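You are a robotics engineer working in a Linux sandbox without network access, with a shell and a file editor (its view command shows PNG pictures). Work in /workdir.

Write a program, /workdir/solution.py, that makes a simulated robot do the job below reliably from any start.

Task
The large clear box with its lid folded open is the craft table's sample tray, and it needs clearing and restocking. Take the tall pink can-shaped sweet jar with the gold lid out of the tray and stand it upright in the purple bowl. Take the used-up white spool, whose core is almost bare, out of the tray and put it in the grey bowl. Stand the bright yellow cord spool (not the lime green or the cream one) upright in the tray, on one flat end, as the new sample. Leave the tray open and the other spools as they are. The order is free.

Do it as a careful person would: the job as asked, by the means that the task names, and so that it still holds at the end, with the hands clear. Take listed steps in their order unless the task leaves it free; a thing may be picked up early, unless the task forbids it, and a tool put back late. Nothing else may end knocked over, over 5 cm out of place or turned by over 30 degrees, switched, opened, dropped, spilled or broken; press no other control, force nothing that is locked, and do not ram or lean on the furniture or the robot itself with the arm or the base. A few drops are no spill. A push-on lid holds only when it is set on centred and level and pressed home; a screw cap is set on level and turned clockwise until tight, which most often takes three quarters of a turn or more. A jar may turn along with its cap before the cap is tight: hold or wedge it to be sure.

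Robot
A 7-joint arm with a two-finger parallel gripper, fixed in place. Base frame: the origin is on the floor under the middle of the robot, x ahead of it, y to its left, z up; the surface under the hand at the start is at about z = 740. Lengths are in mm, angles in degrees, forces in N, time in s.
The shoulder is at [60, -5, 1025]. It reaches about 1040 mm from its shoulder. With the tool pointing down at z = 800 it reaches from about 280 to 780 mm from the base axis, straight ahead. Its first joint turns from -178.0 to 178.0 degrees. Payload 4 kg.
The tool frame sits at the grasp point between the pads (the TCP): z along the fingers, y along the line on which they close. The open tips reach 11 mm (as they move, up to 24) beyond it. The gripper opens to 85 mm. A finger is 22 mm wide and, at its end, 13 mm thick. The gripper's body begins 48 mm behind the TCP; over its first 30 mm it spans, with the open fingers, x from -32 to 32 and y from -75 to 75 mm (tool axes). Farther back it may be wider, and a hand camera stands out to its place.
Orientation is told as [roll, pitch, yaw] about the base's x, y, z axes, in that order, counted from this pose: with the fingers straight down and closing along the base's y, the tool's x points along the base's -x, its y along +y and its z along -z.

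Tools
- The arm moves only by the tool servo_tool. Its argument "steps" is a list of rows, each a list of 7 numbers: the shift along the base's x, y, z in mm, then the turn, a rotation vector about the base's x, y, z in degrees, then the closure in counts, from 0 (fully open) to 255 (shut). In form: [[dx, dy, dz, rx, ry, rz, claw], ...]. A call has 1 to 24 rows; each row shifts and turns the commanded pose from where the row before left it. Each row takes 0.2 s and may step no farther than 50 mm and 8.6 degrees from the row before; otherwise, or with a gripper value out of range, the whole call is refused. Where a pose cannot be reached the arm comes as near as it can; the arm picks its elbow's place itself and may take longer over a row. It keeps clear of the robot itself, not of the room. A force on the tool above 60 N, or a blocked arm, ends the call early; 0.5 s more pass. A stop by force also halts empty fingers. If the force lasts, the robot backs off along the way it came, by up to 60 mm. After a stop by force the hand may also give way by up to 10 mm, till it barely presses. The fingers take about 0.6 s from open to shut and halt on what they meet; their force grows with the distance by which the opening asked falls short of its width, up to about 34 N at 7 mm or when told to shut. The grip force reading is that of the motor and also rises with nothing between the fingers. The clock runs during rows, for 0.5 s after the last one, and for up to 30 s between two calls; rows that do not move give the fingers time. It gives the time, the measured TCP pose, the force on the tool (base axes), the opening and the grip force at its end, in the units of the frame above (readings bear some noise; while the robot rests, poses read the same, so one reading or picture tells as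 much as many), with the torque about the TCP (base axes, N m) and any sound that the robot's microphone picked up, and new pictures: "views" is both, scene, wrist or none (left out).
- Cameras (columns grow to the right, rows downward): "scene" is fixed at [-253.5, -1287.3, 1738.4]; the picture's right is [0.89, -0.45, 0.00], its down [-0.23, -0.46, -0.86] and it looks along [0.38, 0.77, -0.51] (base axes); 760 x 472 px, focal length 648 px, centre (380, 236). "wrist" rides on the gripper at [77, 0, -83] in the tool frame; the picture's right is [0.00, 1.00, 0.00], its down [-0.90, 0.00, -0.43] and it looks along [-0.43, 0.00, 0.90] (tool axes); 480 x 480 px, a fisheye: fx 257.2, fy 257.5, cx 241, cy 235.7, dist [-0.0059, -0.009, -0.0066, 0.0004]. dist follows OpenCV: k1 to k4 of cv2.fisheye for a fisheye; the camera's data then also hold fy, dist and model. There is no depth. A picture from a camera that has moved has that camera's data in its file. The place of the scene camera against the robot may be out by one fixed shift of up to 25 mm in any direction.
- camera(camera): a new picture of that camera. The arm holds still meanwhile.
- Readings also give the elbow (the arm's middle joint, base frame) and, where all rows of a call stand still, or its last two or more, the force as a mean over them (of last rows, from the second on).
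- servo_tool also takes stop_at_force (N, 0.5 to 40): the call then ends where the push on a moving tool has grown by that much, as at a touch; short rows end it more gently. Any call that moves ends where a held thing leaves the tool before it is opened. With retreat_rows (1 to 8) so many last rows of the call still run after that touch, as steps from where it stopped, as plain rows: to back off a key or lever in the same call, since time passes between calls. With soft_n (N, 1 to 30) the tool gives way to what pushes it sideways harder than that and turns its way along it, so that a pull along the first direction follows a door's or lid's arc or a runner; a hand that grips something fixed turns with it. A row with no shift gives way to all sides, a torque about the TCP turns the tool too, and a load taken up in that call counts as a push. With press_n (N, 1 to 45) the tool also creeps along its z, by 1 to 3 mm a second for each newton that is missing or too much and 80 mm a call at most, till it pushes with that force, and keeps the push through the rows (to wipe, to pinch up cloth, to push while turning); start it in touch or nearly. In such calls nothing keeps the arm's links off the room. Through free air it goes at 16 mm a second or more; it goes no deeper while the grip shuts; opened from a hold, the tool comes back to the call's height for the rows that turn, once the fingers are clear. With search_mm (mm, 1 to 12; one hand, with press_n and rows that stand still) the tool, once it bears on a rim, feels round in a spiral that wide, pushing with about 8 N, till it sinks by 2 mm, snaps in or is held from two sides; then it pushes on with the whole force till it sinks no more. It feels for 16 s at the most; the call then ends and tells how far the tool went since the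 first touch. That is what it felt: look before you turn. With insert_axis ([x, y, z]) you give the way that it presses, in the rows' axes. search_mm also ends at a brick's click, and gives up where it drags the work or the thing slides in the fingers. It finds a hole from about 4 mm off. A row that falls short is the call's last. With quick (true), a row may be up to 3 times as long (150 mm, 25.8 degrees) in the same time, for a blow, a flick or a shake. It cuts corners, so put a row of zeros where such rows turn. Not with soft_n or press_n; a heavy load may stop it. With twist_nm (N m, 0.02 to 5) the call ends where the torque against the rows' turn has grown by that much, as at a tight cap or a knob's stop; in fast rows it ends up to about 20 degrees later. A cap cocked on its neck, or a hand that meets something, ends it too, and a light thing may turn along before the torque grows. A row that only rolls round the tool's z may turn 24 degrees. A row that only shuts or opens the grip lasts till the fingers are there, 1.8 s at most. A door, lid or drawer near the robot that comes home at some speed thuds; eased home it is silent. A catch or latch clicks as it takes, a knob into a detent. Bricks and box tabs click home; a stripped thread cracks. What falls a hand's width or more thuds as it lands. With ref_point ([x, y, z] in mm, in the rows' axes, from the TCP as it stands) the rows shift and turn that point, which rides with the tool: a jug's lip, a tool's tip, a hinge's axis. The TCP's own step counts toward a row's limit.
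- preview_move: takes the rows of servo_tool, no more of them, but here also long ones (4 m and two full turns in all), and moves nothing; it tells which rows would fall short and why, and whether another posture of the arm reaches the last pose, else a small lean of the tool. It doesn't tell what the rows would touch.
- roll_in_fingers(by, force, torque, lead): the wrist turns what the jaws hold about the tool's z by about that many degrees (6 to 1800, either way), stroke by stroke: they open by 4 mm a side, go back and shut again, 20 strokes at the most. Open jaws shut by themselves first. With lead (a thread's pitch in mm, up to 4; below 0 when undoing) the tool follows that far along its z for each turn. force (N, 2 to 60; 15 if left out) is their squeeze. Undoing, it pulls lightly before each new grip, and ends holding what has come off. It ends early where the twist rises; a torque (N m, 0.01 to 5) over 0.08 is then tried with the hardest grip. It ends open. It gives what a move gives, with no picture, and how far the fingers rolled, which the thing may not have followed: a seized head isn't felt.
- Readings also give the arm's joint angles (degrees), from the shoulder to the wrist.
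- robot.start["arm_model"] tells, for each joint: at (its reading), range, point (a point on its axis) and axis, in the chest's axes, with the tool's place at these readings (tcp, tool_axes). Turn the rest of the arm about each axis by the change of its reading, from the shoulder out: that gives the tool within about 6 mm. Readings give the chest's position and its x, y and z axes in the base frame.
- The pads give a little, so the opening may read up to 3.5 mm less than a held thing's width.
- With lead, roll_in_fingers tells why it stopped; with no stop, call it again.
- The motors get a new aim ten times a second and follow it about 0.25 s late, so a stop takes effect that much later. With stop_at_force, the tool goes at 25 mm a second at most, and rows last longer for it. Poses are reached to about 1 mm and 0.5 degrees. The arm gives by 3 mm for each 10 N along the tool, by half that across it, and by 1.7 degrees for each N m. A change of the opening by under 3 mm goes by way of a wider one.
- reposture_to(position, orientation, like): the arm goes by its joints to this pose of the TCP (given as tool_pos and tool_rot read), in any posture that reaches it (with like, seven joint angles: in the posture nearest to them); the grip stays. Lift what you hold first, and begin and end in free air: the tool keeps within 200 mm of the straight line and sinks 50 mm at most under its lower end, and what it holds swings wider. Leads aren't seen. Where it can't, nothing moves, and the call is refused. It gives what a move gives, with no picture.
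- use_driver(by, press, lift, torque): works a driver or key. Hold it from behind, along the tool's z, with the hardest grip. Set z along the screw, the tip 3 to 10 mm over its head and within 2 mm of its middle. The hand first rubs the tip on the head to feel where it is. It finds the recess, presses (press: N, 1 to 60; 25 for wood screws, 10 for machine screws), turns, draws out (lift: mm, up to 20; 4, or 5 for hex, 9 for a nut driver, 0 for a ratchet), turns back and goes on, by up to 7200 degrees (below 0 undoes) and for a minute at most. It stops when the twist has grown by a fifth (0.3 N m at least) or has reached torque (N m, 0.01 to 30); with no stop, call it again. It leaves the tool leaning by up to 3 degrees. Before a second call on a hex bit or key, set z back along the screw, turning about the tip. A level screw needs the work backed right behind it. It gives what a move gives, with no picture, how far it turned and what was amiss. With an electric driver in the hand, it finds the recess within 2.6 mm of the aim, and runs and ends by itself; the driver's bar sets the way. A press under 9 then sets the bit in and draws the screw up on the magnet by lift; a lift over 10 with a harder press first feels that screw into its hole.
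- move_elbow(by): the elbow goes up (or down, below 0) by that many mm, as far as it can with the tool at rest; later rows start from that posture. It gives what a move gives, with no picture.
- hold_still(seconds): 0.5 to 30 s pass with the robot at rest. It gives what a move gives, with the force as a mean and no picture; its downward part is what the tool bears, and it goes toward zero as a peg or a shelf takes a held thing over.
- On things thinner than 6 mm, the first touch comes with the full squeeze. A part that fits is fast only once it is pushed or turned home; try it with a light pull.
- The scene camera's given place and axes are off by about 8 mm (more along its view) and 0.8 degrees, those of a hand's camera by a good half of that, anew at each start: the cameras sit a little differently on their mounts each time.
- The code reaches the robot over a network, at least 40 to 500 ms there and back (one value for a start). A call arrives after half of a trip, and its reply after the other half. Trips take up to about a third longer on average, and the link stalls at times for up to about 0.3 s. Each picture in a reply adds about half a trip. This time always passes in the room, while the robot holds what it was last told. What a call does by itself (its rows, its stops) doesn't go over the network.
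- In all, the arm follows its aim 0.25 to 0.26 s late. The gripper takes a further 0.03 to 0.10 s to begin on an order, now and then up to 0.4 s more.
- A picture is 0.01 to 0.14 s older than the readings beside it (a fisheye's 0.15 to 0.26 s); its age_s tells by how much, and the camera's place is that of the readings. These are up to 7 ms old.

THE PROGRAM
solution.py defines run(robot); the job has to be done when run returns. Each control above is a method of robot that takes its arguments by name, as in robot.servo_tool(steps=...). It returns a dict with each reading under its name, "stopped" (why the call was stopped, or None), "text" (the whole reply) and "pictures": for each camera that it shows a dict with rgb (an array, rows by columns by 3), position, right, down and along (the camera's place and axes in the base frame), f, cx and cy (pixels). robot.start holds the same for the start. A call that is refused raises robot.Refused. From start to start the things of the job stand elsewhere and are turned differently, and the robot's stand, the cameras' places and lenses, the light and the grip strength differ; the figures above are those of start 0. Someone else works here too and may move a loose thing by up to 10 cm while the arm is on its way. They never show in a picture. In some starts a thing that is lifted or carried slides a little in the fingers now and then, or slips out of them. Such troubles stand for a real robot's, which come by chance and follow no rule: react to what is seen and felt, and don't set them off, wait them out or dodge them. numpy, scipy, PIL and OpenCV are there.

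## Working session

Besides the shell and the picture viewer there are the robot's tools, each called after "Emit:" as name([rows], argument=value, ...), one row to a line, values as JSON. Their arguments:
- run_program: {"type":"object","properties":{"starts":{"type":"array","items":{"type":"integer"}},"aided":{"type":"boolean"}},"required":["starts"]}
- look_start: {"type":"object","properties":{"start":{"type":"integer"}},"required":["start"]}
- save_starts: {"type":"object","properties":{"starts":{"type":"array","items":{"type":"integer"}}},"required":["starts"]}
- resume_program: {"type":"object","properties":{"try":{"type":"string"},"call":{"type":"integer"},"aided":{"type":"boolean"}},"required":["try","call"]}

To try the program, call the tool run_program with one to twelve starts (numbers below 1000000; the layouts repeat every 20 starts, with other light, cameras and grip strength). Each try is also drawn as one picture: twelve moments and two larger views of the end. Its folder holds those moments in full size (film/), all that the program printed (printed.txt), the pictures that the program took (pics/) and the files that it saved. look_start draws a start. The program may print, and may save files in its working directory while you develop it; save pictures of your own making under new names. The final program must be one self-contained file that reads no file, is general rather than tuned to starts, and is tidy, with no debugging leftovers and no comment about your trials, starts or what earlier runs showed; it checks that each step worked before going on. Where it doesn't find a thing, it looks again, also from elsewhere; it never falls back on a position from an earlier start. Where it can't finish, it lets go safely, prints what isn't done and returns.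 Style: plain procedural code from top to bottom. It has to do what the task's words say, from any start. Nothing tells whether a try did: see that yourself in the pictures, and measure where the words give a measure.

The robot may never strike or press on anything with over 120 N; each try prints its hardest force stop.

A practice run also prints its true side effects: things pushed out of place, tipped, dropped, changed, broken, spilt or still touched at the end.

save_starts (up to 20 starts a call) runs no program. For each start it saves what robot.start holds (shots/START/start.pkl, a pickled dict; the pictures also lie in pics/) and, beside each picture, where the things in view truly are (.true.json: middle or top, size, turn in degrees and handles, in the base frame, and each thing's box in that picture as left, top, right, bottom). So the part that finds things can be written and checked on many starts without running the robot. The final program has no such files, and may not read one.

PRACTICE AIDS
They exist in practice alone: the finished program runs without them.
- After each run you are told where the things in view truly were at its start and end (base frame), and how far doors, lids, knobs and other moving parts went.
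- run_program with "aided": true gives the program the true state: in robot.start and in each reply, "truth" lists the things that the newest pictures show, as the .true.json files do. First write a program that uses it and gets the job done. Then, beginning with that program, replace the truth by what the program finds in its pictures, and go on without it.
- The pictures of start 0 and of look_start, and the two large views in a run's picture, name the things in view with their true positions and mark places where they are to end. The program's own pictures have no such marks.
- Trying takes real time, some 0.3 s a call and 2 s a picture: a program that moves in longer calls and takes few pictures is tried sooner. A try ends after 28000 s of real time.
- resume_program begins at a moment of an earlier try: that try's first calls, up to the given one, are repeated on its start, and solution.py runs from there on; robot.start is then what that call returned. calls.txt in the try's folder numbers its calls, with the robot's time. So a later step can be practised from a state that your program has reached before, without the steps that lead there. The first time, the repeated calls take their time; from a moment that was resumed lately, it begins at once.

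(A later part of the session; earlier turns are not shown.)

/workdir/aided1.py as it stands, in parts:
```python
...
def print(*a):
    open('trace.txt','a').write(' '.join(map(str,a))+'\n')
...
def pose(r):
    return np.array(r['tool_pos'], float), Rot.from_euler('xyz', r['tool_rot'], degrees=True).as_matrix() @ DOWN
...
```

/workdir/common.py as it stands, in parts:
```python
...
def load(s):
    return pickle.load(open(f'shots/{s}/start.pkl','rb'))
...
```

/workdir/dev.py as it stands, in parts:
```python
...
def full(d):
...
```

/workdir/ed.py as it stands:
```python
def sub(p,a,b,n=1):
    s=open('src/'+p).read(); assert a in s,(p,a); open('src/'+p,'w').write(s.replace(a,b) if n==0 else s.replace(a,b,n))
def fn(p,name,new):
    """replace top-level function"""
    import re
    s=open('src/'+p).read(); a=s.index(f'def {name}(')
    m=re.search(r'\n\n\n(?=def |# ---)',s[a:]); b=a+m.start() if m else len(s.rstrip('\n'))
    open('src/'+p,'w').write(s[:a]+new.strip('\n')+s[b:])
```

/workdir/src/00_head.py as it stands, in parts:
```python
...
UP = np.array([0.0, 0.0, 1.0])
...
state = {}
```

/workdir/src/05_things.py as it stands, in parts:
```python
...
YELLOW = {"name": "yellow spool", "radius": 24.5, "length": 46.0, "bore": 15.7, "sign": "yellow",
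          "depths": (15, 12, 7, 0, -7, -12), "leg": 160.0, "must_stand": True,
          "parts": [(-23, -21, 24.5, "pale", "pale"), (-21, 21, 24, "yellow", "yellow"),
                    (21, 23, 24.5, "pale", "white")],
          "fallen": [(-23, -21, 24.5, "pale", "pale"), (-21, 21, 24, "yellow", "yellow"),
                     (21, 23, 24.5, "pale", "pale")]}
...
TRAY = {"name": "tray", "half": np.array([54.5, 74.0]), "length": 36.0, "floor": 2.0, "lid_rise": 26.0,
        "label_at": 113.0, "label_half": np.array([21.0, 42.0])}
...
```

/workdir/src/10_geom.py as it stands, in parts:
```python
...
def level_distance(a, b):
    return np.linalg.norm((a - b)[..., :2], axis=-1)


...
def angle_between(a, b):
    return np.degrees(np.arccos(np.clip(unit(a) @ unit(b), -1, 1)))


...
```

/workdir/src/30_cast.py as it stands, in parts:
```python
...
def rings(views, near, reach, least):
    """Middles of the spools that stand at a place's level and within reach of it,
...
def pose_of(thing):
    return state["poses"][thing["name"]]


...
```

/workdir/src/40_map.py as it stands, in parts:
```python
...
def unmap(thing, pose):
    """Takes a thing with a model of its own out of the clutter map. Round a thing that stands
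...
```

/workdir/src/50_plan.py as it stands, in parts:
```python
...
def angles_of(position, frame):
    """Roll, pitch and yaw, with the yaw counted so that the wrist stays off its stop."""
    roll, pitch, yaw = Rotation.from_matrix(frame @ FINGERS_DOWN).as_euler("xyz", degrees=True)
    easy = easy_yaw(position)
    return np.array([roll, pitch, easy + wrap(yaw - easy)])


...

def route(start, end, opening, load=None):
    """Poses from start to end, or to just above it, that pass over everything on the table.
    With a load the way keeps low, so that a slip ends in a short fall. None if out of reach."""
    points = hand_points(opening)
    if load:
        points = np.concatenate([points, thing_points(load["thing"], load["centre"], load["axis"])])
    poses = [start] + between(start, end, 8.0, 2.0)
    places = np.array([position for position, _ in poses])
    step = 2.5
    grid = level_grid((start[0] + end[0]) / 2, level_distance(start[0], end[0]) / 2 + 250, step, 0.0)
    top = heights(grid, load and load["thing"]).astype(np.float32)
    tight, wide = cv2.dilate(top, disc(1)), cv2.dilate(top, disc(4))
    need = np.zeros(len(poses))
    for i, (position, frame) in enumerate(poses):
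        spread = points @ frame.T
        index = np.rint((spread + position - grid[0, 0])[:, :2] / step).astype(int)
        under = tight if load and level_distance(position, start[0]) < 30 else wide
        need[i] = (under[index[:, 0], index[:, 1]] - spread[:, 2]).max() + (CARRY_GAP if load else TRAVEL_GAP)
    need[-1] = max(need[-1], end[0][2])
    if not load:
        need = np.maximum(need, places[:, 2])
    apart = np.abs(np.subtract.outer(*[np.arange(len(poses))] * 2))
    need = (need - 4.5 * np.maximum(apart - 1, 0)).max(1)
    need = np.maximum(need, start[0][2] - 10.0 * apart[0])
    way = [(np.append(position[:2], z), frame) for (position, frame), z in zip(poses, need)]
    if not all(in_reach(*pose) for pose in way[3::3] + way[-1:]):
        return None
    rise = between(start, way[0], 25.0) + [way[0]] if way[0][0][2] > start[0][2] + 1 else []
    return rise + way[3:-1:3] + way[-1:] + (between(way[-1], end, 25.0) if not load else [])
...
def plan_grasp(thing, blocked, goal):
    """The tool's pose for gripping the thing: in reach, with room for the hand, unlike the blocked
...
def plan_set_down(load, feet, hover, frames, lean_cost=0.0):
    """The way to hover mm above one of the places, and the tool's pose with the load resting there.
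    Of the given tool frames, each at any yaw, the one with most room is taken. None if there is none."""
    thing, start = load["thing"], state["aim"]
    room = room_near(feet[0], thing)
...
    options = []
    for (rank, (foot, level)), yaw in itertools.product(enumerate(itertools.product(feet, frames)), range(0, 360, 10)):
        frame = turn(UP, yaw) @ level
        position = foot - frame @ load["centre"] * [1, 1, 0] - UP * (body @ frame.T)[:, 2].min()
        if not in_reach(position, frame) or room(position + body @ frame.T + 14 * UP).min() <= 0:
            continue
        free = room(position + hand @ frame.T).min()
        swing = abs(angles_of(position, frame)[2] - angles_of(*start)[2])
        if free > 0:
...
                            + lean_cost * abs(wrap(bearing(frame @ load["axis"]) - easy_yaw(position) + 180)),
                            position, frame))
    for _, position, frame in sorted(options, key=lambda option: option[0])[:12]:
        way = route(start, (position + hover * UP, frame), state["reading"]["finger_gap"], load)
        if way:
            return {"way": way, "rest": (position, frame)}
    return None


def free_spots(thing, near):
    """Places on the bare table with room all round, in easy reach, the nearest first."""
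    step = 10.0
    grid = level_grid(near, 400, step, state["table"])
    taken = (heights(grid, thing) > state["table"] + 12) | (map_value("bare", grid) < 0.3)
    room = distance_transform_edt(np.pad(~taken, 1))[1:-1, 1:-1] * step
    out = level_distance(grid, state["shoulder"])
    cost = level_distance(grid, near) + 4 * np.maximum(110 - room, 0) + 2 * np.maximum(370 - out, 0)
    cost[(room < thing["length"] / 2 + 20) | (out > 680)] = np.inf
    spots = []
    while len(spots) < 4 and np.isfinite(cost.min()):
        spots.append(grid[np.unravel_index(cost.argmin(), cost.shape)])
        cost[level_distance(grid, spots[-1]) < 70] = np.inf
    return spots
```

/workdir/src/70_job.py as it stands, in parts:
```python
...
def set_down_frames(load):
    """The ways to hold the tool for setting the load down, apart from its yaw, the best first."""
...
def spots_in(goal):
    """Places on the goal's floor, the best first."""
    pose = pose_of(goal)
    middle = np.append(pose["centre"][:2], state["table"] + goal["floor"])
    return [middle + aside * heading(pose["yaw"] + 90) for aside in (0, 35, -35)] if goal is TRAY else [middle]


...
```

View /workdir/v/a.png

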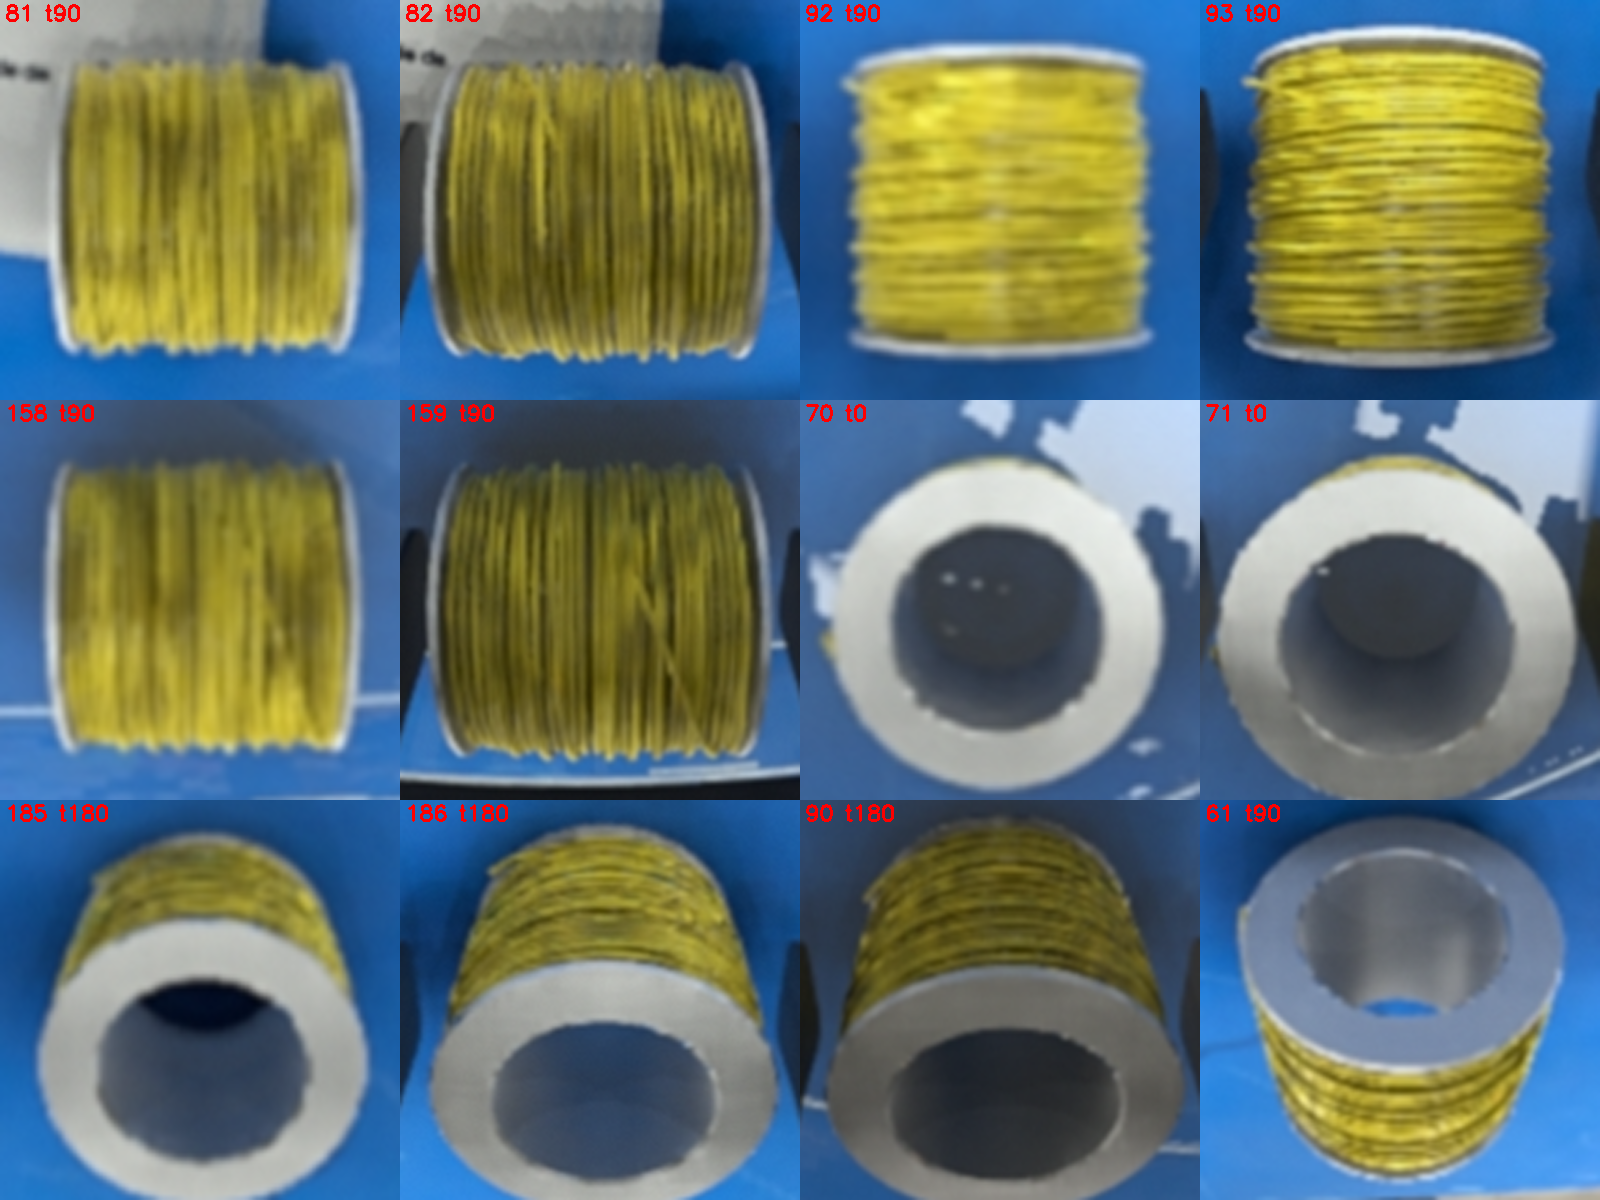

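```bash
cd /workdir && python3 - <<'E'
from ed import *
sub('50_plan.py','''def route(start, end, opening, load=None):
    """Poses from start to end, or to just above it, that pass over everything on the table.
    With a load the way keeps low, so that a slip ends in a short fall. None if out of reach."""''','''def route(start, end, opening, load=None, bow=0.0):
    """Poses from start to end, or to just above it, that pass over everything on the table, curving to
    the left by the share bow of the distance. With a load the way keeps low, so that a slip ends in
    a short fall. None if out of reach."""''')
sub('50_plan.py','''    places = np.array([position for position, _ in poses])
''','''    aside = bow * np.outer(np.sin(np.linspace(0, np.pi, len(poses))), np.cross(UP, end[0] - start[0]))
    poses = [(position + by, frame) for (position, frame), by in zip(poses, aside)]
''')
sub('50_plan.py','need = np.maximum(need, places[:, 2])','need = np.maximum(need, [position[2] for position, _ in poses])')
s=open('src/50_plan.py').read()
i=s.index('    for _, position, frame in sorted(options'); j=s.index('def free_spots')
s=s[:i]+'''    plans, tried = [], []

    def consider(cost, position, frame, bow):
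        way = route(start, (position + hover * UP, frame), state["reading"]["finger_gap"], load, bow)
        if way:
            cost += 0.15 * np.mean([pose[0][2] for pose in way]) + 4 * abs(bow)
            plans.append({"way": way, "rest": (position, frame), "cost": cost})

    far = level_distance(start[0], feet[0]) > 150
    for cost, position, frame in sorted(options, key=lambda option: option[0]):
        if (far or not plans) and len(tried) < 10 and all(angle_between(frame[:, 0], x) > 35 for x in tried):
            tried.append(frame[:, 0])
            consider(cost, position, frame, 0.0)
    return min(plans, key=lambda plan: plan["cost"], default=None)


'''+s[j:]
open('src/50_plan.py','w').write(s)
E
cat > t9.py <<'E'
from t1 import *
import time
for d,tag in (('013_start3',41),('013_start9',41),('015_start13',49),('013_start10',34)):
    T=open(f'runs/{d}/trace.txt').read().splitlines()
    i=[k for k,l in enumerate(T) if 'plan_grasp yellow' in l][0];tag=int([l for l in T[:i] if l[0]=='#'][-1].split('P')[0][1:])
    V=full(d)(tag);c=pose_of(YELLOW)['centre']
    unmap(YELLOW,pose_of(YELLOW));state['neighbours']=[x for x in rings(V,c,130,.6) if level_distance(x,c)>40]
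    g=plan_grasp(YELLOW,[],TRAY);print(d,g['pose'][0],angles_of(*g['pose']))
    state['aim']=g['pose'];state['reading']=dict(state['reading'],finger_gap=49)
    p,f=g['pose'];load=dict(thing=YELLOW,centre=f.T@(c-p),axis=f.T@g['axis'])
    t=time.time();pl=plan_set_down(load,spots_in(TRAY),60,set_down_frames(load));print(time.time()-t)
    for bow in (0,-.08,-.16,-.24,.08):
      w=route(state['aim'],(pl['rest'][0]+60*UP,pl['rest'][1]),49,load,bow)
      if w: print(bow,round(angles_of(*w[-1])[2]),[round((q+fr@load['centre'])[2]-state['table']-23) for q,fr in w[::2]])
E
python3 t9.py
```

```text
013_start3 [879. 163. 820.] [  0.  30. 180.]
1.104478120803833
0 120 [58, 71, 71, 71, 52, 44, 50, 43, 70, 88, 88, 83, 74, 62]
-0.08 120 [58, 71, 71, 71, 58, 31, 26, 47, 74, 88, 88, 82, 74, 62]
-0.16 120 [58, 71, 71, 71, 60, 33, 26, 38, 65, 88, 88, 81, 74, 62]
-0.24 120 [58, 71, 71, 71, 53, 26, 26, 26, 26, 49, 76, 80, 73, 62]
0.08 120 [64, 101, 114, 141, 159, 139, 147, 150, 146, 124, 97, 88, 79, 71]
013_start9 [881. 164. 817.] [  0.  30. 180.]
1.0342118740081787
0 120 [56, 69, 69, 91, 73, 46, 26, 43, 70, 88, 88, 83, 75, 62]
-0.08 120 [56, 69, 69, 69, 51, 26, 26, 48, 75, 88, 88, 82, 74, 62]
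-0.16 120 [56, 69, 69, 69, 51, 26, 26, 34, 61, 88, 88, 82, 74, 62]
-0.24 120 [56, 69, 69, 69, 46, 26, 26, 26, 26, 48, 75, 80, 74, 62]
0.08 120 [64, 105, 118, 145, 159, 141, 114, 101, 118, 91, 88, 88, 79, 71]
015_start13 [881. 115. 819.] [  0.  24. 180.]
2.800609588623047
0 110 [59, 72, 72, 72, 49, 52, 63, 48, 75, 88, 88, 82, 74, 62]
-0.08 110 [59, 72, 72, 72, 54, 27, 26, 45, 72, 88, 88, 81, 73, 62]
-0.16 110 [59, 72, 72, 72, 54, 27, 26, 26, 31, 58, 82, 80, 73, 62]
-0.24 110 [59, 72, 72, 72, 49, 26, 26, 26, 26, 26, 52, 75, 73, 62]
0.08 110 [64, 101, 114, 141, 159, 143, 116, 89, 62, 84, 88, 87, 78, 69]
013_start10 [881. 213. 819.] [  0.  30. 180.]
1.0118257999420166
0 130 [58, 71, 77, 104, 104, 77, 50, 43, 70, 88, 88, 83, 75, 62]
-0.08 130 [58, 71, 71, 71, 53, 26, 26, 47, 74, 88, 88, 82, 74, 62]
-0.16 130 [58, 71, 71, 71, 57, 30, 26, 39, 66, 93, 93, 82, 74, 62]
-0.24 130 [58, 71, 71, 71, 53, 26, 39, 66, 93, 93, 93, 89, 74, 62]
0.08 130 [65, 105, 119, 146, 166, 163, 136, 134, 128, 101, 88, 88, 79, 71]
```

```bash
cd /workdir && wc -l src/*.py && cat src/50_plan.py
```

```text
   27 src/00_head.py
   32 src/05_things.py
  109 src/10_geom.py
   76 src/20_calib.py
   31 src/25_layers.py
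  270 src/30_cast.py
   56 src/35_tray.py
  100 src/40_map.py
  217 src/50_plan.py
   99 src/60_move.py
  310 src/70_job.py
 1327 total
# ---------------------------------------------------------------- planning

def box_points(x, y, z, spacing):
    """Points on the faces of a box."""
    ticks = [np.linspace(low, high, int(np.ceil((high - low) / spacing)) + 1) for low, high in (x, y, z)]
    points = np.stack(np.meshgrid(*ticks, indexing="ij"), -1)
    on_face = np.ones(points.shape[:3], bool)
    on_face[1:-1, 1:-1, 1:-1] = False
    return points[on_face]


def tip_reach(opening):
    """How far the fingertips reach beyond the grasp point; they swing forward as they close."""
    return np.sqrt(57.0 ** 2 - (opening / 2 - 5) ** 2) - 32


def hand_points(opening):
    """Points on the fingers, their links, the gripper's body and the camera, in tool axes."""
    inner, tip = opening / 2, tip_reach(opening)
    finger = np.concatenate([box_points((-11, 11), (inner, inner + 13), (tip - 36, tip), 4.5),
                             box_points((-15, 15), (inner, inner + 31), (-48, tip - 38), 7)])
    return np.concatenate([finger, finger * [1, -1, 1],
                           box_points((-32, 32), (-45, 45), (-78, -48), 11),
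                           box_points((-18, 18), (-inner - 32, inner + 32), (-78, -48), 14),
                           box_points((-68, 45), (-42, 42), (-130, -80), 20),
                           box_points((55, 100), (-22, 22), (-110, -68), 12),
                           box_points((-47, 100), (-47, 47), (-190, -135), 28)])


def thing_points(thing, centre, axis):
    u, v = across(axis)
    around = np.linspace(0, 2 * np.pi, 32, endpoint=False)[:, None]
    ring = thing["radius"] * (np.cos(around) * u + np.sin(around) * v)
    return np.concatenate([centre + h * thing["length"] * axis + k * ring
                           for h in np.linspace(-0.5, 0.5, 7) for k in ((1, 0.5) if abs(h) == 0.5 else (1,))])


def distance_to_thing(thing, pose, points):
    along = (points - pose["centre"]) @ pose["axis"]
    out = np.linalg.norm(points - pose["centre"] - along[:, None] * pose["axis"], axis=1)
    return box_distance(np.column_stack([out, along]), [thing["radius"], thing["length"] / 2])


def angles_of(position, frame):
    """Roll, pitch and yaw, with the yaw counted so that the wrist stays off its stop."""
    roll, pitch, yaw = Rotation.from_matrix(frame @ FINGERS_DOWN).as_euler("xyz", degrees=True)
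    easy = easy_yaw(position)
    return np.array([roll, pitch, easy + wrap(yaw - easy)])


def easy_yaw(position):
    """The yaw at which the last joint stands in the middle of its range."""
    return 180 + bearing(position - state["shoulder"])


def wrist_turn(position, frame):
    return abs(angles_of(position, frame)[2] - easy_yaw(position))


def in_reach(position, frame):
    upper, fore, hand = state["links"]
    wrist = position - hand * frame[:, 2] - state["shoulder"]
    span = np.linalg.norm(wrist)
    bend = np.degrees(np.arccos(np.clip((span ** 2 - upper ** 2 - fore ** 2) / (2 * upper * fore), -1, 1)))
    if not 22 < bend < 142.5 or np.hypot(wrist[0], wrist[1]) < 110 or wrist_turn(position, frame) > 158:
        return False
    dip = np.degrees(np.arccos((span ** 2 + fore ** 2 - upper ** 2) / (2 * span * fore)))
    return angle_between(turn(np.cross(UP, wrist), dip) @ wrist, frame[:, 2]) < 110


def between(start, end, step, swing=7.5):
    """Poses from start to end, without the first, at most step mm and swing degrees apart."""
    a, b = angles_of(*start), angles_of(*end)
    count = int(max(1, np.ceil(np.linalg.norm(end[0] - start[0]) / step),
                    np.ceil((np.linalg.norm((b - a)[1:]) + abs(b - a)[0]) / swing)))
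    return [(start[0] + (end[0] - start[0]) * s,
             Rotation.from_euler("xyz", a + (b - a) * s, degrees=True).as_matrix() @ FINGERS_DOWN)
            for s in np.arange(1, count + 1) / count]


def route(start, end, opening, load=None, bow=0.0):
    """Poses from start to end, or to just above it, that pass over everything on the table, curving to
    the left by the share bow of the distance. With a load the way keeps low, so that a slip ends in
    a short fall. None if out of reach."""
    points = hand_points(opening)
    if load:
        points = np.concatenate([points, thing_points(load["thing"], load["centre"], load["axis"])])
    poses = [start] + between(start, end, 8.0, 2.0)
    aside = bow * np.outer(np.sin(np.linspace(0, np.pi, len(poses))), np.cross(UP, end[0] - start[0]))
    poses = [(position + by, frame) for (position, frame), by in zip(poses, aside)]
    step = 2.5
    grid = level_grid((start[0] + end[0]) / 2, level_distance(start[0], end[0]) / 2 + 250, step, 0.0)
    top = heights(grid, load and load["thing"]).astype(np.float32)
    tight, wide = cv2.dilate(top, disc(1)), cv2.dilate(top, disc(4))
    need = np.zeros(len(poses))
    for i, (position, frame) in enumerate(poses):
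        spread = points @ frame.T
        index = np.rint((spread + position - grid[0, 0])[:, :2] / step).astype(int)
        under = tight if load and level_distance(position, start[0]) < 30 else wide
        need[i] = (under[index[:, 0], index[:, 1]] - spread[:, 2]).max() + (CARRY_GAP if load else TRAVEL_GAP)
    need[-1] = max(need[-1], end[0][2])
    if not load:
        need = np.maximum(need, [position[2] for position, _ in poses])
    apart = np.abs(np.subtract.outer(*[np.arange(len(poses))] * 2))
    need = (need - 4.5 * np.maximum(apart - 1, 0)).max(1)
    need = np.maximum(need, start[0][2] - 10.0 * apart[0])
    way = [(np.append(position[:2], z), frame) for (position, frame), z in zip(poses, need)]
    if not all(in_reach(*pose) for pose in way[3::3] + way[-1:]):
        return None
    rise = between(start, way[0], 25.0) + [way[0]] if way[0][0][2] > start[0][2] + 1 else []
    return rise + way[3:-1:3] + way[-1:] + (between(way[-1], end, 25.0) if not load else [])


def opening_for(thing):
    return min(WIDEST, 2 * thing["radius"] + 16)


def releasing():
    """The opening that frees what the fingers hold now."""
    return min(WIDEST, state["reading"]["finger_gap"] + 16)


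def setting_upright(axis):
    """The least turn that makes an axis point up."""
    return turn(np.cross(axis, UP), angle_between(axis, UP))


def tightness(free):
    """The cost of leaving the hand so little room."""
    return max(7 - free, 0) + 3 * max(3 - free, 0)


def plan_grasp(thing, blocked, goal):
    """The tool's pose for gripping the thing: in reach, with room for the hand, unlike the blocked
    poses, and such that the hand leans no more than it must at the goal. None if there is none."""
    pose, goal_place = pose_of(thing), pose_of(goal)["centre"]
    room = room_near(pose["centre"], thing)
    wide, shut = hand_points(opening_for(thing)), hand_points(2 * thing["radius"])
    palm = wide[wide[:, 2] <= -48]
    lean = lean_of(pose)
    axes = [pose["axis"], -pose["axis"]] if thing is YELLOW and lean > 60 else [pose["axis"]]
    if lean < 8:
        yaws, tilts, lifts = range(0, 360, 6), (0, 12, 24, 30, 35, 40), (0,)
    else:
        # A spool that lies flat can be gripped by its ends as well.
        yaws = bearing(pose["axis"]) + np.arange(0, 360, 90 if thing["bore"] and lean > 80 else 180)
        tilts, lifts = range(-55, 56, 5), (0, 4, 8)
    depths = thing["depths"] if lean < 50 else (65, 52, 42, 36, 30, 24) if thing is JAR else (23,)
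    must_lean = not in_reach(goal_place + 170 * UP, hand_frame(easy_yaw(goal_place)))
    best = (np.inf, None)
    for axis, yaw, tilt in itertools.product(axes, yaws, tilts):
        frame = hand_frame(yaw, tilt)
        later = angle_between((setting_upright(axis) @ frame)[:, 2], -UP) if thing["must_stand"] else abs(tilt)
        for (rank, depth), lift in itertools.product(enumerate(depths), lifts):
            position = pose["centre"] + axis * (thing["length"] / 2 - depth) + UP * lift
            cost = ((1.1 if lean < 50 else 0.6) * rank + 0.25 * lift + 0.03 * abs(tilt) + 0.03 * later + 0.25 * max(later - 50, 0)
                    + 0.01 * wrist_turn(position, frame) + 8 * (must_lean and later < 20))
            cost += 5 * sum(np.linalg.norm(position - p) < 12 and abs(frame[:, 1] @ f[:, 1]) > 0.96 for p, f in blocked)
            if cost > best[0] or not (in_reach(position, frame) and in_reach(position + 60 * UP, frame)):
                continue
            if distance_to_thing(thing, pose, position + palm @ frame.T).min() < 4:
                continue
            free = room(position + np.concatenate([wide, shut]) @ frame.T).min()
            cost += tightness(free)
            if free > 0 and cost < best[0]:
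                best = (cost, (position, frame), axis)
    return best[1] and {"pose": best[1], "axis": best[2]}


def plan_set_down(load, feet, hover, frames, lean_cost=0.0):
    """The way to hover mm above one of the places, and the tool's pose with the load resting there.
    Of the given tool frames, each at any yaw, the one with most room is taken. None if there is none."""
    thing, start = load["thing"], state["aim"]
    room = room_near(feet[0], thing)
    hand, body = hand_points(releasing()), thing_points(thing, load["centre"], load["axis"])
    options = []
    for (rank, (foot, level)), yaw in itertools.product(enumerate(itertools.product(feet, frames)), range(0, 360, 10)):
        frame = turn(UP, yaw) @ level
        position = foot - frame @ load["centre"] * [1, 1, 0] - UP * (body @ frame.T)[:, 2].min()
        if not in_reach(position, frame) or room(position + body @ frame.T + 14 * UP).min() <= 0:
            continue
        free = room(position + hand @ frame.T).min()
        swing = abs(angles_of(position, frame)[2] - angles_of(*start)[2])
        if free > 0:
            options.append((3 * rank + 0.03 * swing + 0.01 * wrist_turn(position, frame) + tightness(free)
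                            + lean_cost * abs(wrap(bearing(frame @ load["axis"]) - easy_yaw(position) + 180)),
                            position, frame))
    plans, tried = [], []

    def consider(cost, position, frame, bow):
        way = route(start, (position + hover * UP, frame), state["reading"]["finger_gap"], load, bow)
        if way:
            cost += 0.15 * np.mean([pose[0][2] for pose in way]) + 4 * abs(bow)
            plans.append({"way": way, "rest": (position, frame), "cost": cost})

    far = level_distance(start[0], feet[0]) > 150
    for cost, position, frame in sorted(options, key=lambda option: option[0]):
        if (far or not plans) and len(tried) < 10 and all(angle_between(frame[:, 0], x) > 35 for x in tried):
            tried.append(frame[:, 0])
            consider(cost, position, frame, 0.0)
    return min(plans, key=lambda plan: plan["cost"], default=None)


def free_spots(thing, near):
    """Places on the bare table with room all round, in easy reach, the nearest first."""
    step = 10.0
    grid = level_grid(near, 400, step, state["table"])
    taken = (heights(grid, thing) > state["table"] + 12) | (map_value("bare", grid) < 0.3)
    room = distance_transform_edt(np.pad(~taken, 1))[1:-1, 1:-1] * step
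    out = level_distance(grid, state["shoulder"])
    cost = level_distance(grid, near) + 4 * np.maximum(110 - room, 0) + 2 * np.maximum(370 - out, 0)
    cost[(room < thing["length"] / 2 + 20) | (out > 680)] = np.inf
    spots = []
    while len(spots) < 4 and np.isfinite(cost.min()):
        spots.append(grid[np.unravel_index(cost.argmin(), cost.shape)])
        cost[level_distance(grid, spots[-1]) < 70] = np.inf
    return spots
```

```bash
cd /workdir && cat src/60_move.py src/70_job.py
```

```text
# ---------------------------------------------------------------- moving

def measured():
    reading = state["reading"]
    frame = Rotation.from_euler("xyz", reading["tool_rot"], degrees=True).as_matrix() @ FINGERS_DOWN
    return np.array(reading["tool_pos"], float), frame


def follow(robot, poses, opening, look=False, **options):
    """Takes the tool through the poses. True if it got to the last one.
    With look, it comes to rest there and state["view"] is the new picture."""
    closure = int(round(255 * (1 - opening / WIDEST)))
    rows, (position, frame) = [], state["aim"]
    for to, to_frame in poses + poses[-1:] * look:
        shift, swing = to - position, Rotation.from_matrix(to_frame @ frame.T).as_rotvec(degrees=True)
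        parts = int(max(np.linalg.norm(shift) / 49, np.linalg.norm(swing) / 8.5)) + 1
        rows += [[*(shift / parts).tolist(), *(swing / parts).tolist(), closure]] * parts
        position, frame = to, to_frame
    state["opening"] = opening
    for first in range(0, len(rows), 24):
        shown = look and first + 24 >= len(rows)
        state["reading"] = robot.servo_tool(steps=rows[first:first + 24], views="wrist" if shown else "none", **options)
        if state["reading"]["stopped"]:
            break
    if state["reading"]["stopped"] or np.linalg.norm(measured()[0] - position) > 8:
        state["aim"] = measured()
        return False
    state["aim"] = (position, frame)
    if look:
        state["view"] = read_view(state["reading"]["pictures"]["wrist"])
    return True


def shift(robot, by, opening, step=25.0, **options):
    position, frame = state["aim"]
    return follow(robot, between((position, frame), (position + by, frame), step), opening, **options)


def set_fingers(robot, opening):
    follow(robot, [state["aim"]] * 3, opening)


def holding():
    return state["opening"] == 0 and state["reading"]["finger_gap"] > 20


def reposture(robot, position, frame):
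    """Swings the empty hand to a pose high over the table, with the elbow up."""
    height = state["table"] + 260
    if state["aim"][0][2] < height - 5:
        inward = unit((state["shoulder"] - state["aim"][0]) * [1, 1, 0])
        far = max(level_distance(state["aim"][0], state["shoulder"]) - 700, 0)
        shift(robot, UP * min(70, height - state["aim"][0][2]), state["opening"])
        shift(robot, UP * (height - state["aim"][0][2]) + inward * far, state["opening"], step=40.0)
    position = np.append(position[:2], max(position[2], height))
    roll, pitch, yaw = angles_of(position, frame)
    like = [easy_yaw(position) - 180, 20, 0, 100, 0, 60, yaw - easy_yaw(position)]
    try:
        state["reading"] = robot.reposture_to(position=position.tolist(), like=[float(a) for a in like],
                                              orientation=[float(roll), float(pitch), float(wrap(yaw))])
    except robot.Refused:
        return
    state["aim"] = measured()


def travel(robot, position, frame, opening):
    """Takes the empty hand to a pose and takes a picture there. True if it got there."""
    way = route(state["aim"], (position, frame), WIDEST if opening != state["opening"] else opening)
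    if way and opening > state["opening"]:
        follow(robot, way[:len(way) // 2 + 1], state["opening"])
        way = way[len(way) // 2:]
    if way and follow(robot, way, opening, look=True):
        return True
    reposture(robot, position, frame)
    way = route(state["aim"], (position, frame), opening)
    return bool(way) and follow(robot, way, opening, look=True)


def viewpoint(target, side, height):
    """A pose of the tool from which the camera has a place in clear view, from a little to one side."""
    out = unit((target - state["shoulder"]) * [1, 1, 0])
    far = ramp(level_distance(target, state["shoulder"]), 420, 760)
    frame = hand_frame(easy_yaw(target), 36 * far)
    position = target + side * np.cross(UP, out) - out * (15 + 150 * far)
    position[2] = state["table"] + height
    for _ in range(40):
        if in_reach(position, frame):
            break
        position += out * (10 if far < 0.5 else -10)
    return position, frame


def look_at(robot, target, height=195.0, side=90.0):
    """Two pictures of a place, from left and right."""
    if np.dot(np.cross(UP, target - state["shoulder"]), state["aim"][0] - target) < 0:
        side = -side
    if abs(state["reading"]["joint angles"][2]) > 60:
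        reposture(robot, *viewpoint(target, side, height))
    return [state["view"] for s in (side, -side) if travel(robot, *viewpoint(target, s, height), WIDEST)]
# ---------------------------------------------------------------- the job

def begin(robot):
    model = robot.start["arm_model"]
    shoulder, elbow, wrist, tool = (np.array(p) for p in (*model["point"][1::2], model["tcp"]))
    state.clear()
    state.update(reading=robot.start, opening=WIDEST, mount=np.zeros(6), table=740.0, poses={}, neighbours=[],
                 shoulder=np.array(robot.start["chest position"]) + model["point"][0] * np.array([1, 1, 0]),
                 links=[np.linalg.norm(b - a) for a, b in ((shoulder, elbow), (elbow, wrist), (wrist, tool))])
    state["aim"] = measured()
    state["middle"] = state["shoulder"] + [470, 0, 0]


def sweep(robot, aside=0.0):
    """Pictures of the whole table in front of the robot, from high up and with the hand turned every way."""
    views = []
    for ahead, left, height, yaw, tilt in ((-40, -190, 300, 100, 0), (-50, 0, 340, 180, 8),
                                           (40, 60, 280, 180, 36), (-40, 280, 300, 265, 0)):
        position = np.append(state["middle"][:2] + [ahead, left + aside], state["table"] + height)
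        frame = hand_frame(yaw, tilt)
        if not views:
            reposture(robot, position, frame)
        if follow(robot, between(state["aim"], (position, frame), 45.0), WIDEST, look=True):
            views.append(state["view"])
    return views


def survey(robot):
    """Calibrates the camera, finds everything the job names and maps the rest."""
    poses, middle = state["poses"], state["middle"]
    views = [read_view(robot.start["pictures"]["wrist"])]
    calibrated = False
    for aside in (0.0, -130.0, 130.0):
        new = sweep(robot, aside)
        views += new
        calibrated = calibrated or calibrate(views, middle) > 80
        map_clutter(views)
        for thing in (TRAY, PURPLE, GREY, JAR, USED, YELLOW):
            near, reach = middle, 450 if thing is TRAY else 700
            if "tray" in poses and (thing is JAR or thing is USED) and not aside:
                near, reach = poses["tray"]["centre"], 120
            if thing["name"] not in poses:
                find(thing, new, np.append(near[:2], state["table"] + thing["length"] / 2), reach, FAIR_MATCH)
            if thing["name"] in poses and thing is not YELLOW:
                unmap(thing, pose_of(thing))
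        if calibrated and len(poses) == 2 * len(JOBS):
            return


def study(robot, thing):
    """Finds a thing from close by: first where it was last seen, then from higher up, then anywhere.
    Returns the pictures in which it was found, or None."""
    for stage in ("close", "high", "all", "all"):
        if stage != "close":
            near = pose_of(thing)["centre"]
            views = look_at(robot, near, 330.0, 150.0) if stage == "high" else sweep(robot)
            if not (views and find(thing, views, near, 400 if stage == "high" else 800, FAIR_MATCH)):
                continue
        for _ in range(3):
            near = pose_of(thing)["centre"]
            views = look_at(robot, near)
            if len(views) < 2 or not find(thing, views, near, 170):
                break
            if level_distance(pose_of(thing)["centre"], near) < 70:
                return views
    return None


def look_around(views, thing):
    """Brings up to date the poses of the job's other things that stand near this one.
    Those that the pictures should show but do not are marked as doubtful."""
    hidden = [hide(view, thing, pose_of(thing)) for view in views]
    for other in (TRAY, PURPLE, GREY, JAR, USED, YELLOW):
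        was = state["poses"].get(other["name"])
        if other is not thing and was and level_distance(was["centre"], pose_of(thing)["centre"]) < 200:
            if not find(other, hidden, was["centre"], 130):
                was["match"] = 0.0


def has_moved(thing, trusted):
    """Whether the newest picture shows the thing away from where it was. If it is about there, its pose
    is brought up to date. A picture that does not show it at all counts only against an untrusted pose."""
    view, was = state["view"], pose_of(thing)
    views = [dict(view, white=np.maximum(view["white"], 0.75 * view["pale"]))]      # the hand shades what is white
    now = scored(thing, views, *fit(thing, views, was["centre"], was["axis"], np.eye(3)[:2] * 4, rays=6000, rounds=10))
    if now["match"] < FAIR_MATCH:
        return not trusted
    state["poses"][thing["name"]] = now
    return level_distance(now["centre"], was["centre"]) > 7


def pick(robot, thing, goal, blocked, trusted):
    """Grips the thing where it was just seen. Returns how it sits in the tool's axes, or None.
    A pose that the hand could not get to is added to blocked."""
    pose = pose_of(thing)
    grasp = plan_grasp(thing, blocked, goal)
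    if not grasp:
        return None
    (position, frame), opening = grasp["pose"], opening_for(thing)
    top = thing_points(thing, pose["centre"], pose["axis"])[:, 2].max()
    hover = np.append(position[:2], top + TRAVEL_GAP - (hand_points(opening) @ frame.T)[:, 2].min())
    if not travel(robot, hover, frame, opening):
        blocked.append((position, frame))
        return None
    if has_moved(thing, trusted):
        return None
    position = position + pose_of(thing)["centre"] - pose["centre"]
    above = (np.append(position[:2], hover[2] - 8), frame)
    if not follow(robot, [above] + between(above, (position, frame), 5.0), opening, look=True, stop_at_force=5):
        blocked.append((position, frame))
    elif trusted or not has_moved(thing, False):
        set_fingers(robot, 0)
        (position, frame), gap = measured(), state["reading"]["finger_gap"]
        # The closing fingers centre the thing and turn it square to themselves.
        centre, axis = frame.T @ (pose_of(thing)["centre"] - position) * [1, 0, 1], frame.T @ grasp["axis"]
        by_ends = abs(axis[1]) > 0.7
        widths = [thing["length"]] if by_ends else [2 * part[2] for part in thing["parts"]]
        if min(widths) - 5 < gap < max(widths) + 4:
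            return {"thing": thing, "centre": centre, "axis": unit(axis * ([0, 1, 0] if by_ends else [1, 0, 1])),
                    "first_centre": centre, "first_gap": gap}
        set_fingers(robot, opening)
    shift(robot, UP * (hover[2] - state["aim"][0][2]), opening)
    return None


def held_pose(load):
    position, frame = measured()
    return {"centre": position + frame @ load["centre"], "axis": frame @ load["axis"]}


def check_load(load):
    """Brings up to date how the load sits in the fingers, where the newest picture shows it has slid."""
    thing, views, (position, frame) = load["thing"], [state["view"]], measured()
    was = scored(thing, views, **held_pose(load))
    fits = [scored(thing, views, *fit(thing, views, was["centre"] - drop * UP, was["axis"],
                                      frame.T[[0, 2]] * 5, frame[:, 1] * 6, rays=1800, rounds=12))
            for drop in np.arange(0, thing["length"] / 2, 20)]
    now = best_of([was] + [pose for pose in fits if pose["centre"][2] < was["centre"][2] + 8])
    if now["match"] > max(GOOD_MATCH, was["match"] + 0.12):
        load.update(centre=frame.T @ (now["centre"] - position), axis=frame.T @ now["axis"])


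def hangs_loose(load):
    """Whether the load has slid so far that the fingers only hold its end."""
    return (np.linalg.norm(load["centre"] - load["first_centre"]) > 28
            or state["reading"]["finger_gap"] < load["first_gap"] - 6)


def carry(robot, load, way):
    """Goes along the way for one leg, or only lifts if it begins with a lift, and checks the load.
    True if the hand got there with the load."""
    start = state["aim"][0]
    gone = np.array([level_distance(position, start) for position, _ in way])
    lift = [pose for pose, far in zip(way, gone) if far < 0.01]
    if lift and lift[-1][0][2] > start[2] + 12:
        way = lift
    elif gone[-1] > load["thing"]["leg"] + 15:
        way = way[:np.searchsorted(gone, load["thing"]["leg"])]
    arrived = follow(robot, way, 0, look=True) and holding()
    # A spool falls out before it has slid by the room kept under it; the jar can hang much lower.
    if arrived and load["thing"] is JAR:
        check_load(load)
    state["poses"][load["thing"]["name"]] = held_pose(load)
    return arrived


def is_over(plan):
    position, frame = plan["rest"]
    return level_distance(position, state["aim"][0]) < 5 and np.allclose(frame, state["aim"][1], atol=0.03)


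def set_down_frames(load):
    """The ways to hold the tool for setting the load down, apart from its yaw, the best first."""
    frame = state["aim"][1]
    if not load["thing"]["must_stand"]:
        return [turn(frame[:, 1], lean) @ frame for lean in (0, 15, -15, 30, -30)]
    axis = frame @ load["axis"]
    return [frame if angle_between(axis, UP) < 4 else setting_upright(axis) @ frame]


def lower_and_release(robot, load, rest, rim=40.0):
    """Lowers the load until it touches and lets go. If it meets something as high above the floor
    as the rim, or nothing at all, the hand goes back up with it."""
    thing, start = load["thing"], state["aim"][0]
    touched = not shift(robot, rest - 25 * UP - start, 0, step=5.0, stop_at_force=3)
    state["poses"][thing["name"]] = held_pose(load)
    if holding() and touched and measured()[0][2] < rest[2] + rim - 7:
        set_fingers(robot, releasing())
    elif holding():
        carry(robot, load, between(state["aim"], (start, state["aim"][1]), 25.0))


def spots_in(goal):
    """Places on the goal's floor, the best first."""
    pose = pose_of(goal)
    middle = np.append(pose["centre"][:2], state["table"] + goal["floor"])
    return [middle + aside * heading(pose["yaw"] + 90) for aside in (0, 35, -35)] if goal is TRAY else [middle]


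def goal_is_there(load, goal, reach=130):
    """Whether the newest picture shows the goal near where it was last seen, or the hand hides that place."""
    view, centre = hide(state["view"], load["thing"], held_pose(load)), pose_of(goal)["centre"]
    rim = centre + UP * goal["length"] / 2 + 62 * np.array([heading(way) for way in range(0, 360, 10)])
    return bool(find(goal, [view], centre, reach)) or from_above(view, "seen", rim).mean() < 0.3


def place(robot, load, goal):
    """Carries the load to the goal, checks that the goal is still under it, and sets it down there.
    The hand may still hold the load afterwards."""
    goal_seen, setbacks = False, 0
    for _ in range(40):
        plan = holding() and setbacks < 4 and plan_set_down(
            load, spots_in(goal), goal["length"] - goal["floor"] + CARRY_GAP, set_down_frames(load))
        if not plan:
            return
        if is_over(plan) and goal_seen:
            lower_and_release(robot, load, plan["rest"][0], min(goal["length"] - goal["floor"], 40.0))
            setbacks += 1
        elif not carry(robot, load, plan["way"]) or (hangs_loose(load) and not is_over(plan)):
            return
        if holding() and level_distance(held_pose(load)["centre"], pose_of(goal)["centre"]) < 170:
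            goal_seen = goal_is_there(load, goal)
            if is_over(plan) and not goal_seen:
                setbacks += 1
                higher = between(state["aim"], (state["aim"][0] + 80 * UP, state["aim"][1]), 25.0)
                if not (carry(robot, load, higher) and goal_is_there(load, goal, 200)):
                    pose_of(goal)["match"] = 0.0
                    return


def put_aside(robot, load):
    """Sets the load down right where it is or on the bare table: standing if the hand can do that,
    else turned so that it is easier to stand up next time. The hand may still hold it afterwards."""
    if not holding():
        return
    below = np.append(held_pose(load)["centre"][:2], state["table"])
    spots = free_spots(load["thing"], below)
    for stand, spot in [(True, below), *itertools.product((True, False), spots)]:
        for _ in range(12):
            frames = set_down_frames(load) if stand else [state["aim"][1]]
            plan = holding() and plan_set_down(load, [spot], CARRY_GAP, frames, 0.0 if stand else 0.1)
            if plan and is_over(plan):
                lower_and_release(robot, load, plan["rest"][0])
                break
            if not (plan and carry(robot, load, plan["way"])):
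                break


def let_go(robot):
    """Lowers what the hand still holds onto whatever is under it, and opens."""
    if holding():
        shift(robot, UP * (state["table"] - state["aim"][0][2]), 0, step=5.0, stop_at_force=3)
        set_fingers(robot, releasing())


def is_in(thing, goal):
    """Whether the thing, as last seen, rests on the goal's floor, and stands upright if it has to."""
    pose, target = pose_of(thing), pose_of(goal)
    if goal is TRAY:
        inside = box_distance(tray_axes(pose["centre"], target), TRAY["half"]) < -0.7 * thing["radius"]
    else:
        inside = level_distance(pose["centre"], target["centre"]) < goal["radius"] - thing["radius"]
    return inside and (lean_of(pose) < 8 or not thing["must_stand"]) and lowest(thing, pose) < state["table"] + 18


def move_into(robot, thing, goal):
    """Gets one thing to its goal. True once the pictures show it there."""
    blocked, earlier, fell = [], [], False
    for tries_left in range(8, -1, -1):
        if pose_of(goal)["match"] < GOOD_MATCH + 0.1 and not study(robot, goal):
            return False
        views = study(robot, thing)
        if not views:
            return False
        look_around(views, thing)
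        centre = pose_of(thing)["centre"]
        # A thing that fell into its place is gripped again and set down properly, if the hand has room.
        reseat = fell and tries_left and len(blocked) < 2 and plan_grasp(thing, blocked, goal)
        if is_in(thing, goal) and not reseat:
            if pose_of(goal)["match"] >= GOOD_MATCH:
                return True
        elif tries_left:
            if thing is YELLOW and not earlier and map_value("clutter", centre[None])[0] > centre[2]:
                unmap(thing, pose_of(thing))
                state["neighbours"] = [c for c in rings(views, centre, 130, 0.6) if level_distance(c, centre) > 40]
            # A place where the thing has now been found twice running is trusted.
            load = pick(robot, thing, goal, blocked, any(level_distance(c, centre) < 4 for c in earlier[-1:]))
            earlier.append(centre)
            if load:
                place(robot, load, goal)
                put_aside(robot, load)
                let_go(robot)
                fell = state["opening"] == 0
    return False


def run(robot):
    begin(robot)
    survey(robot)
    left = {}
    # The earlier steps are looked at once more at the end, in case later work has upset them.
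    for thing, goal in JOBS + JOBS[:-1]:
        left.pop(thing["name"], None)
        missing = [part["name"] for part in (thing, goal) if part["name"] not in state["poses"]]
        if missing:
            left[thing["name"]] = f"the {' and the '.join(missing)} could not be found"
        elif not move_into(robot, thing, goal):
            left[thing["name"]] = f"the {thing['name']} is not in the {goal['name']} as asked"
    shift(robot, UP * max(state["table"] + 220 - state["aim"][0][2], 0), state["opening"])
    print("Not done: " + "; ".join(left.values()) + "." if left else "Done: the tray is cleared and restocked.")
```

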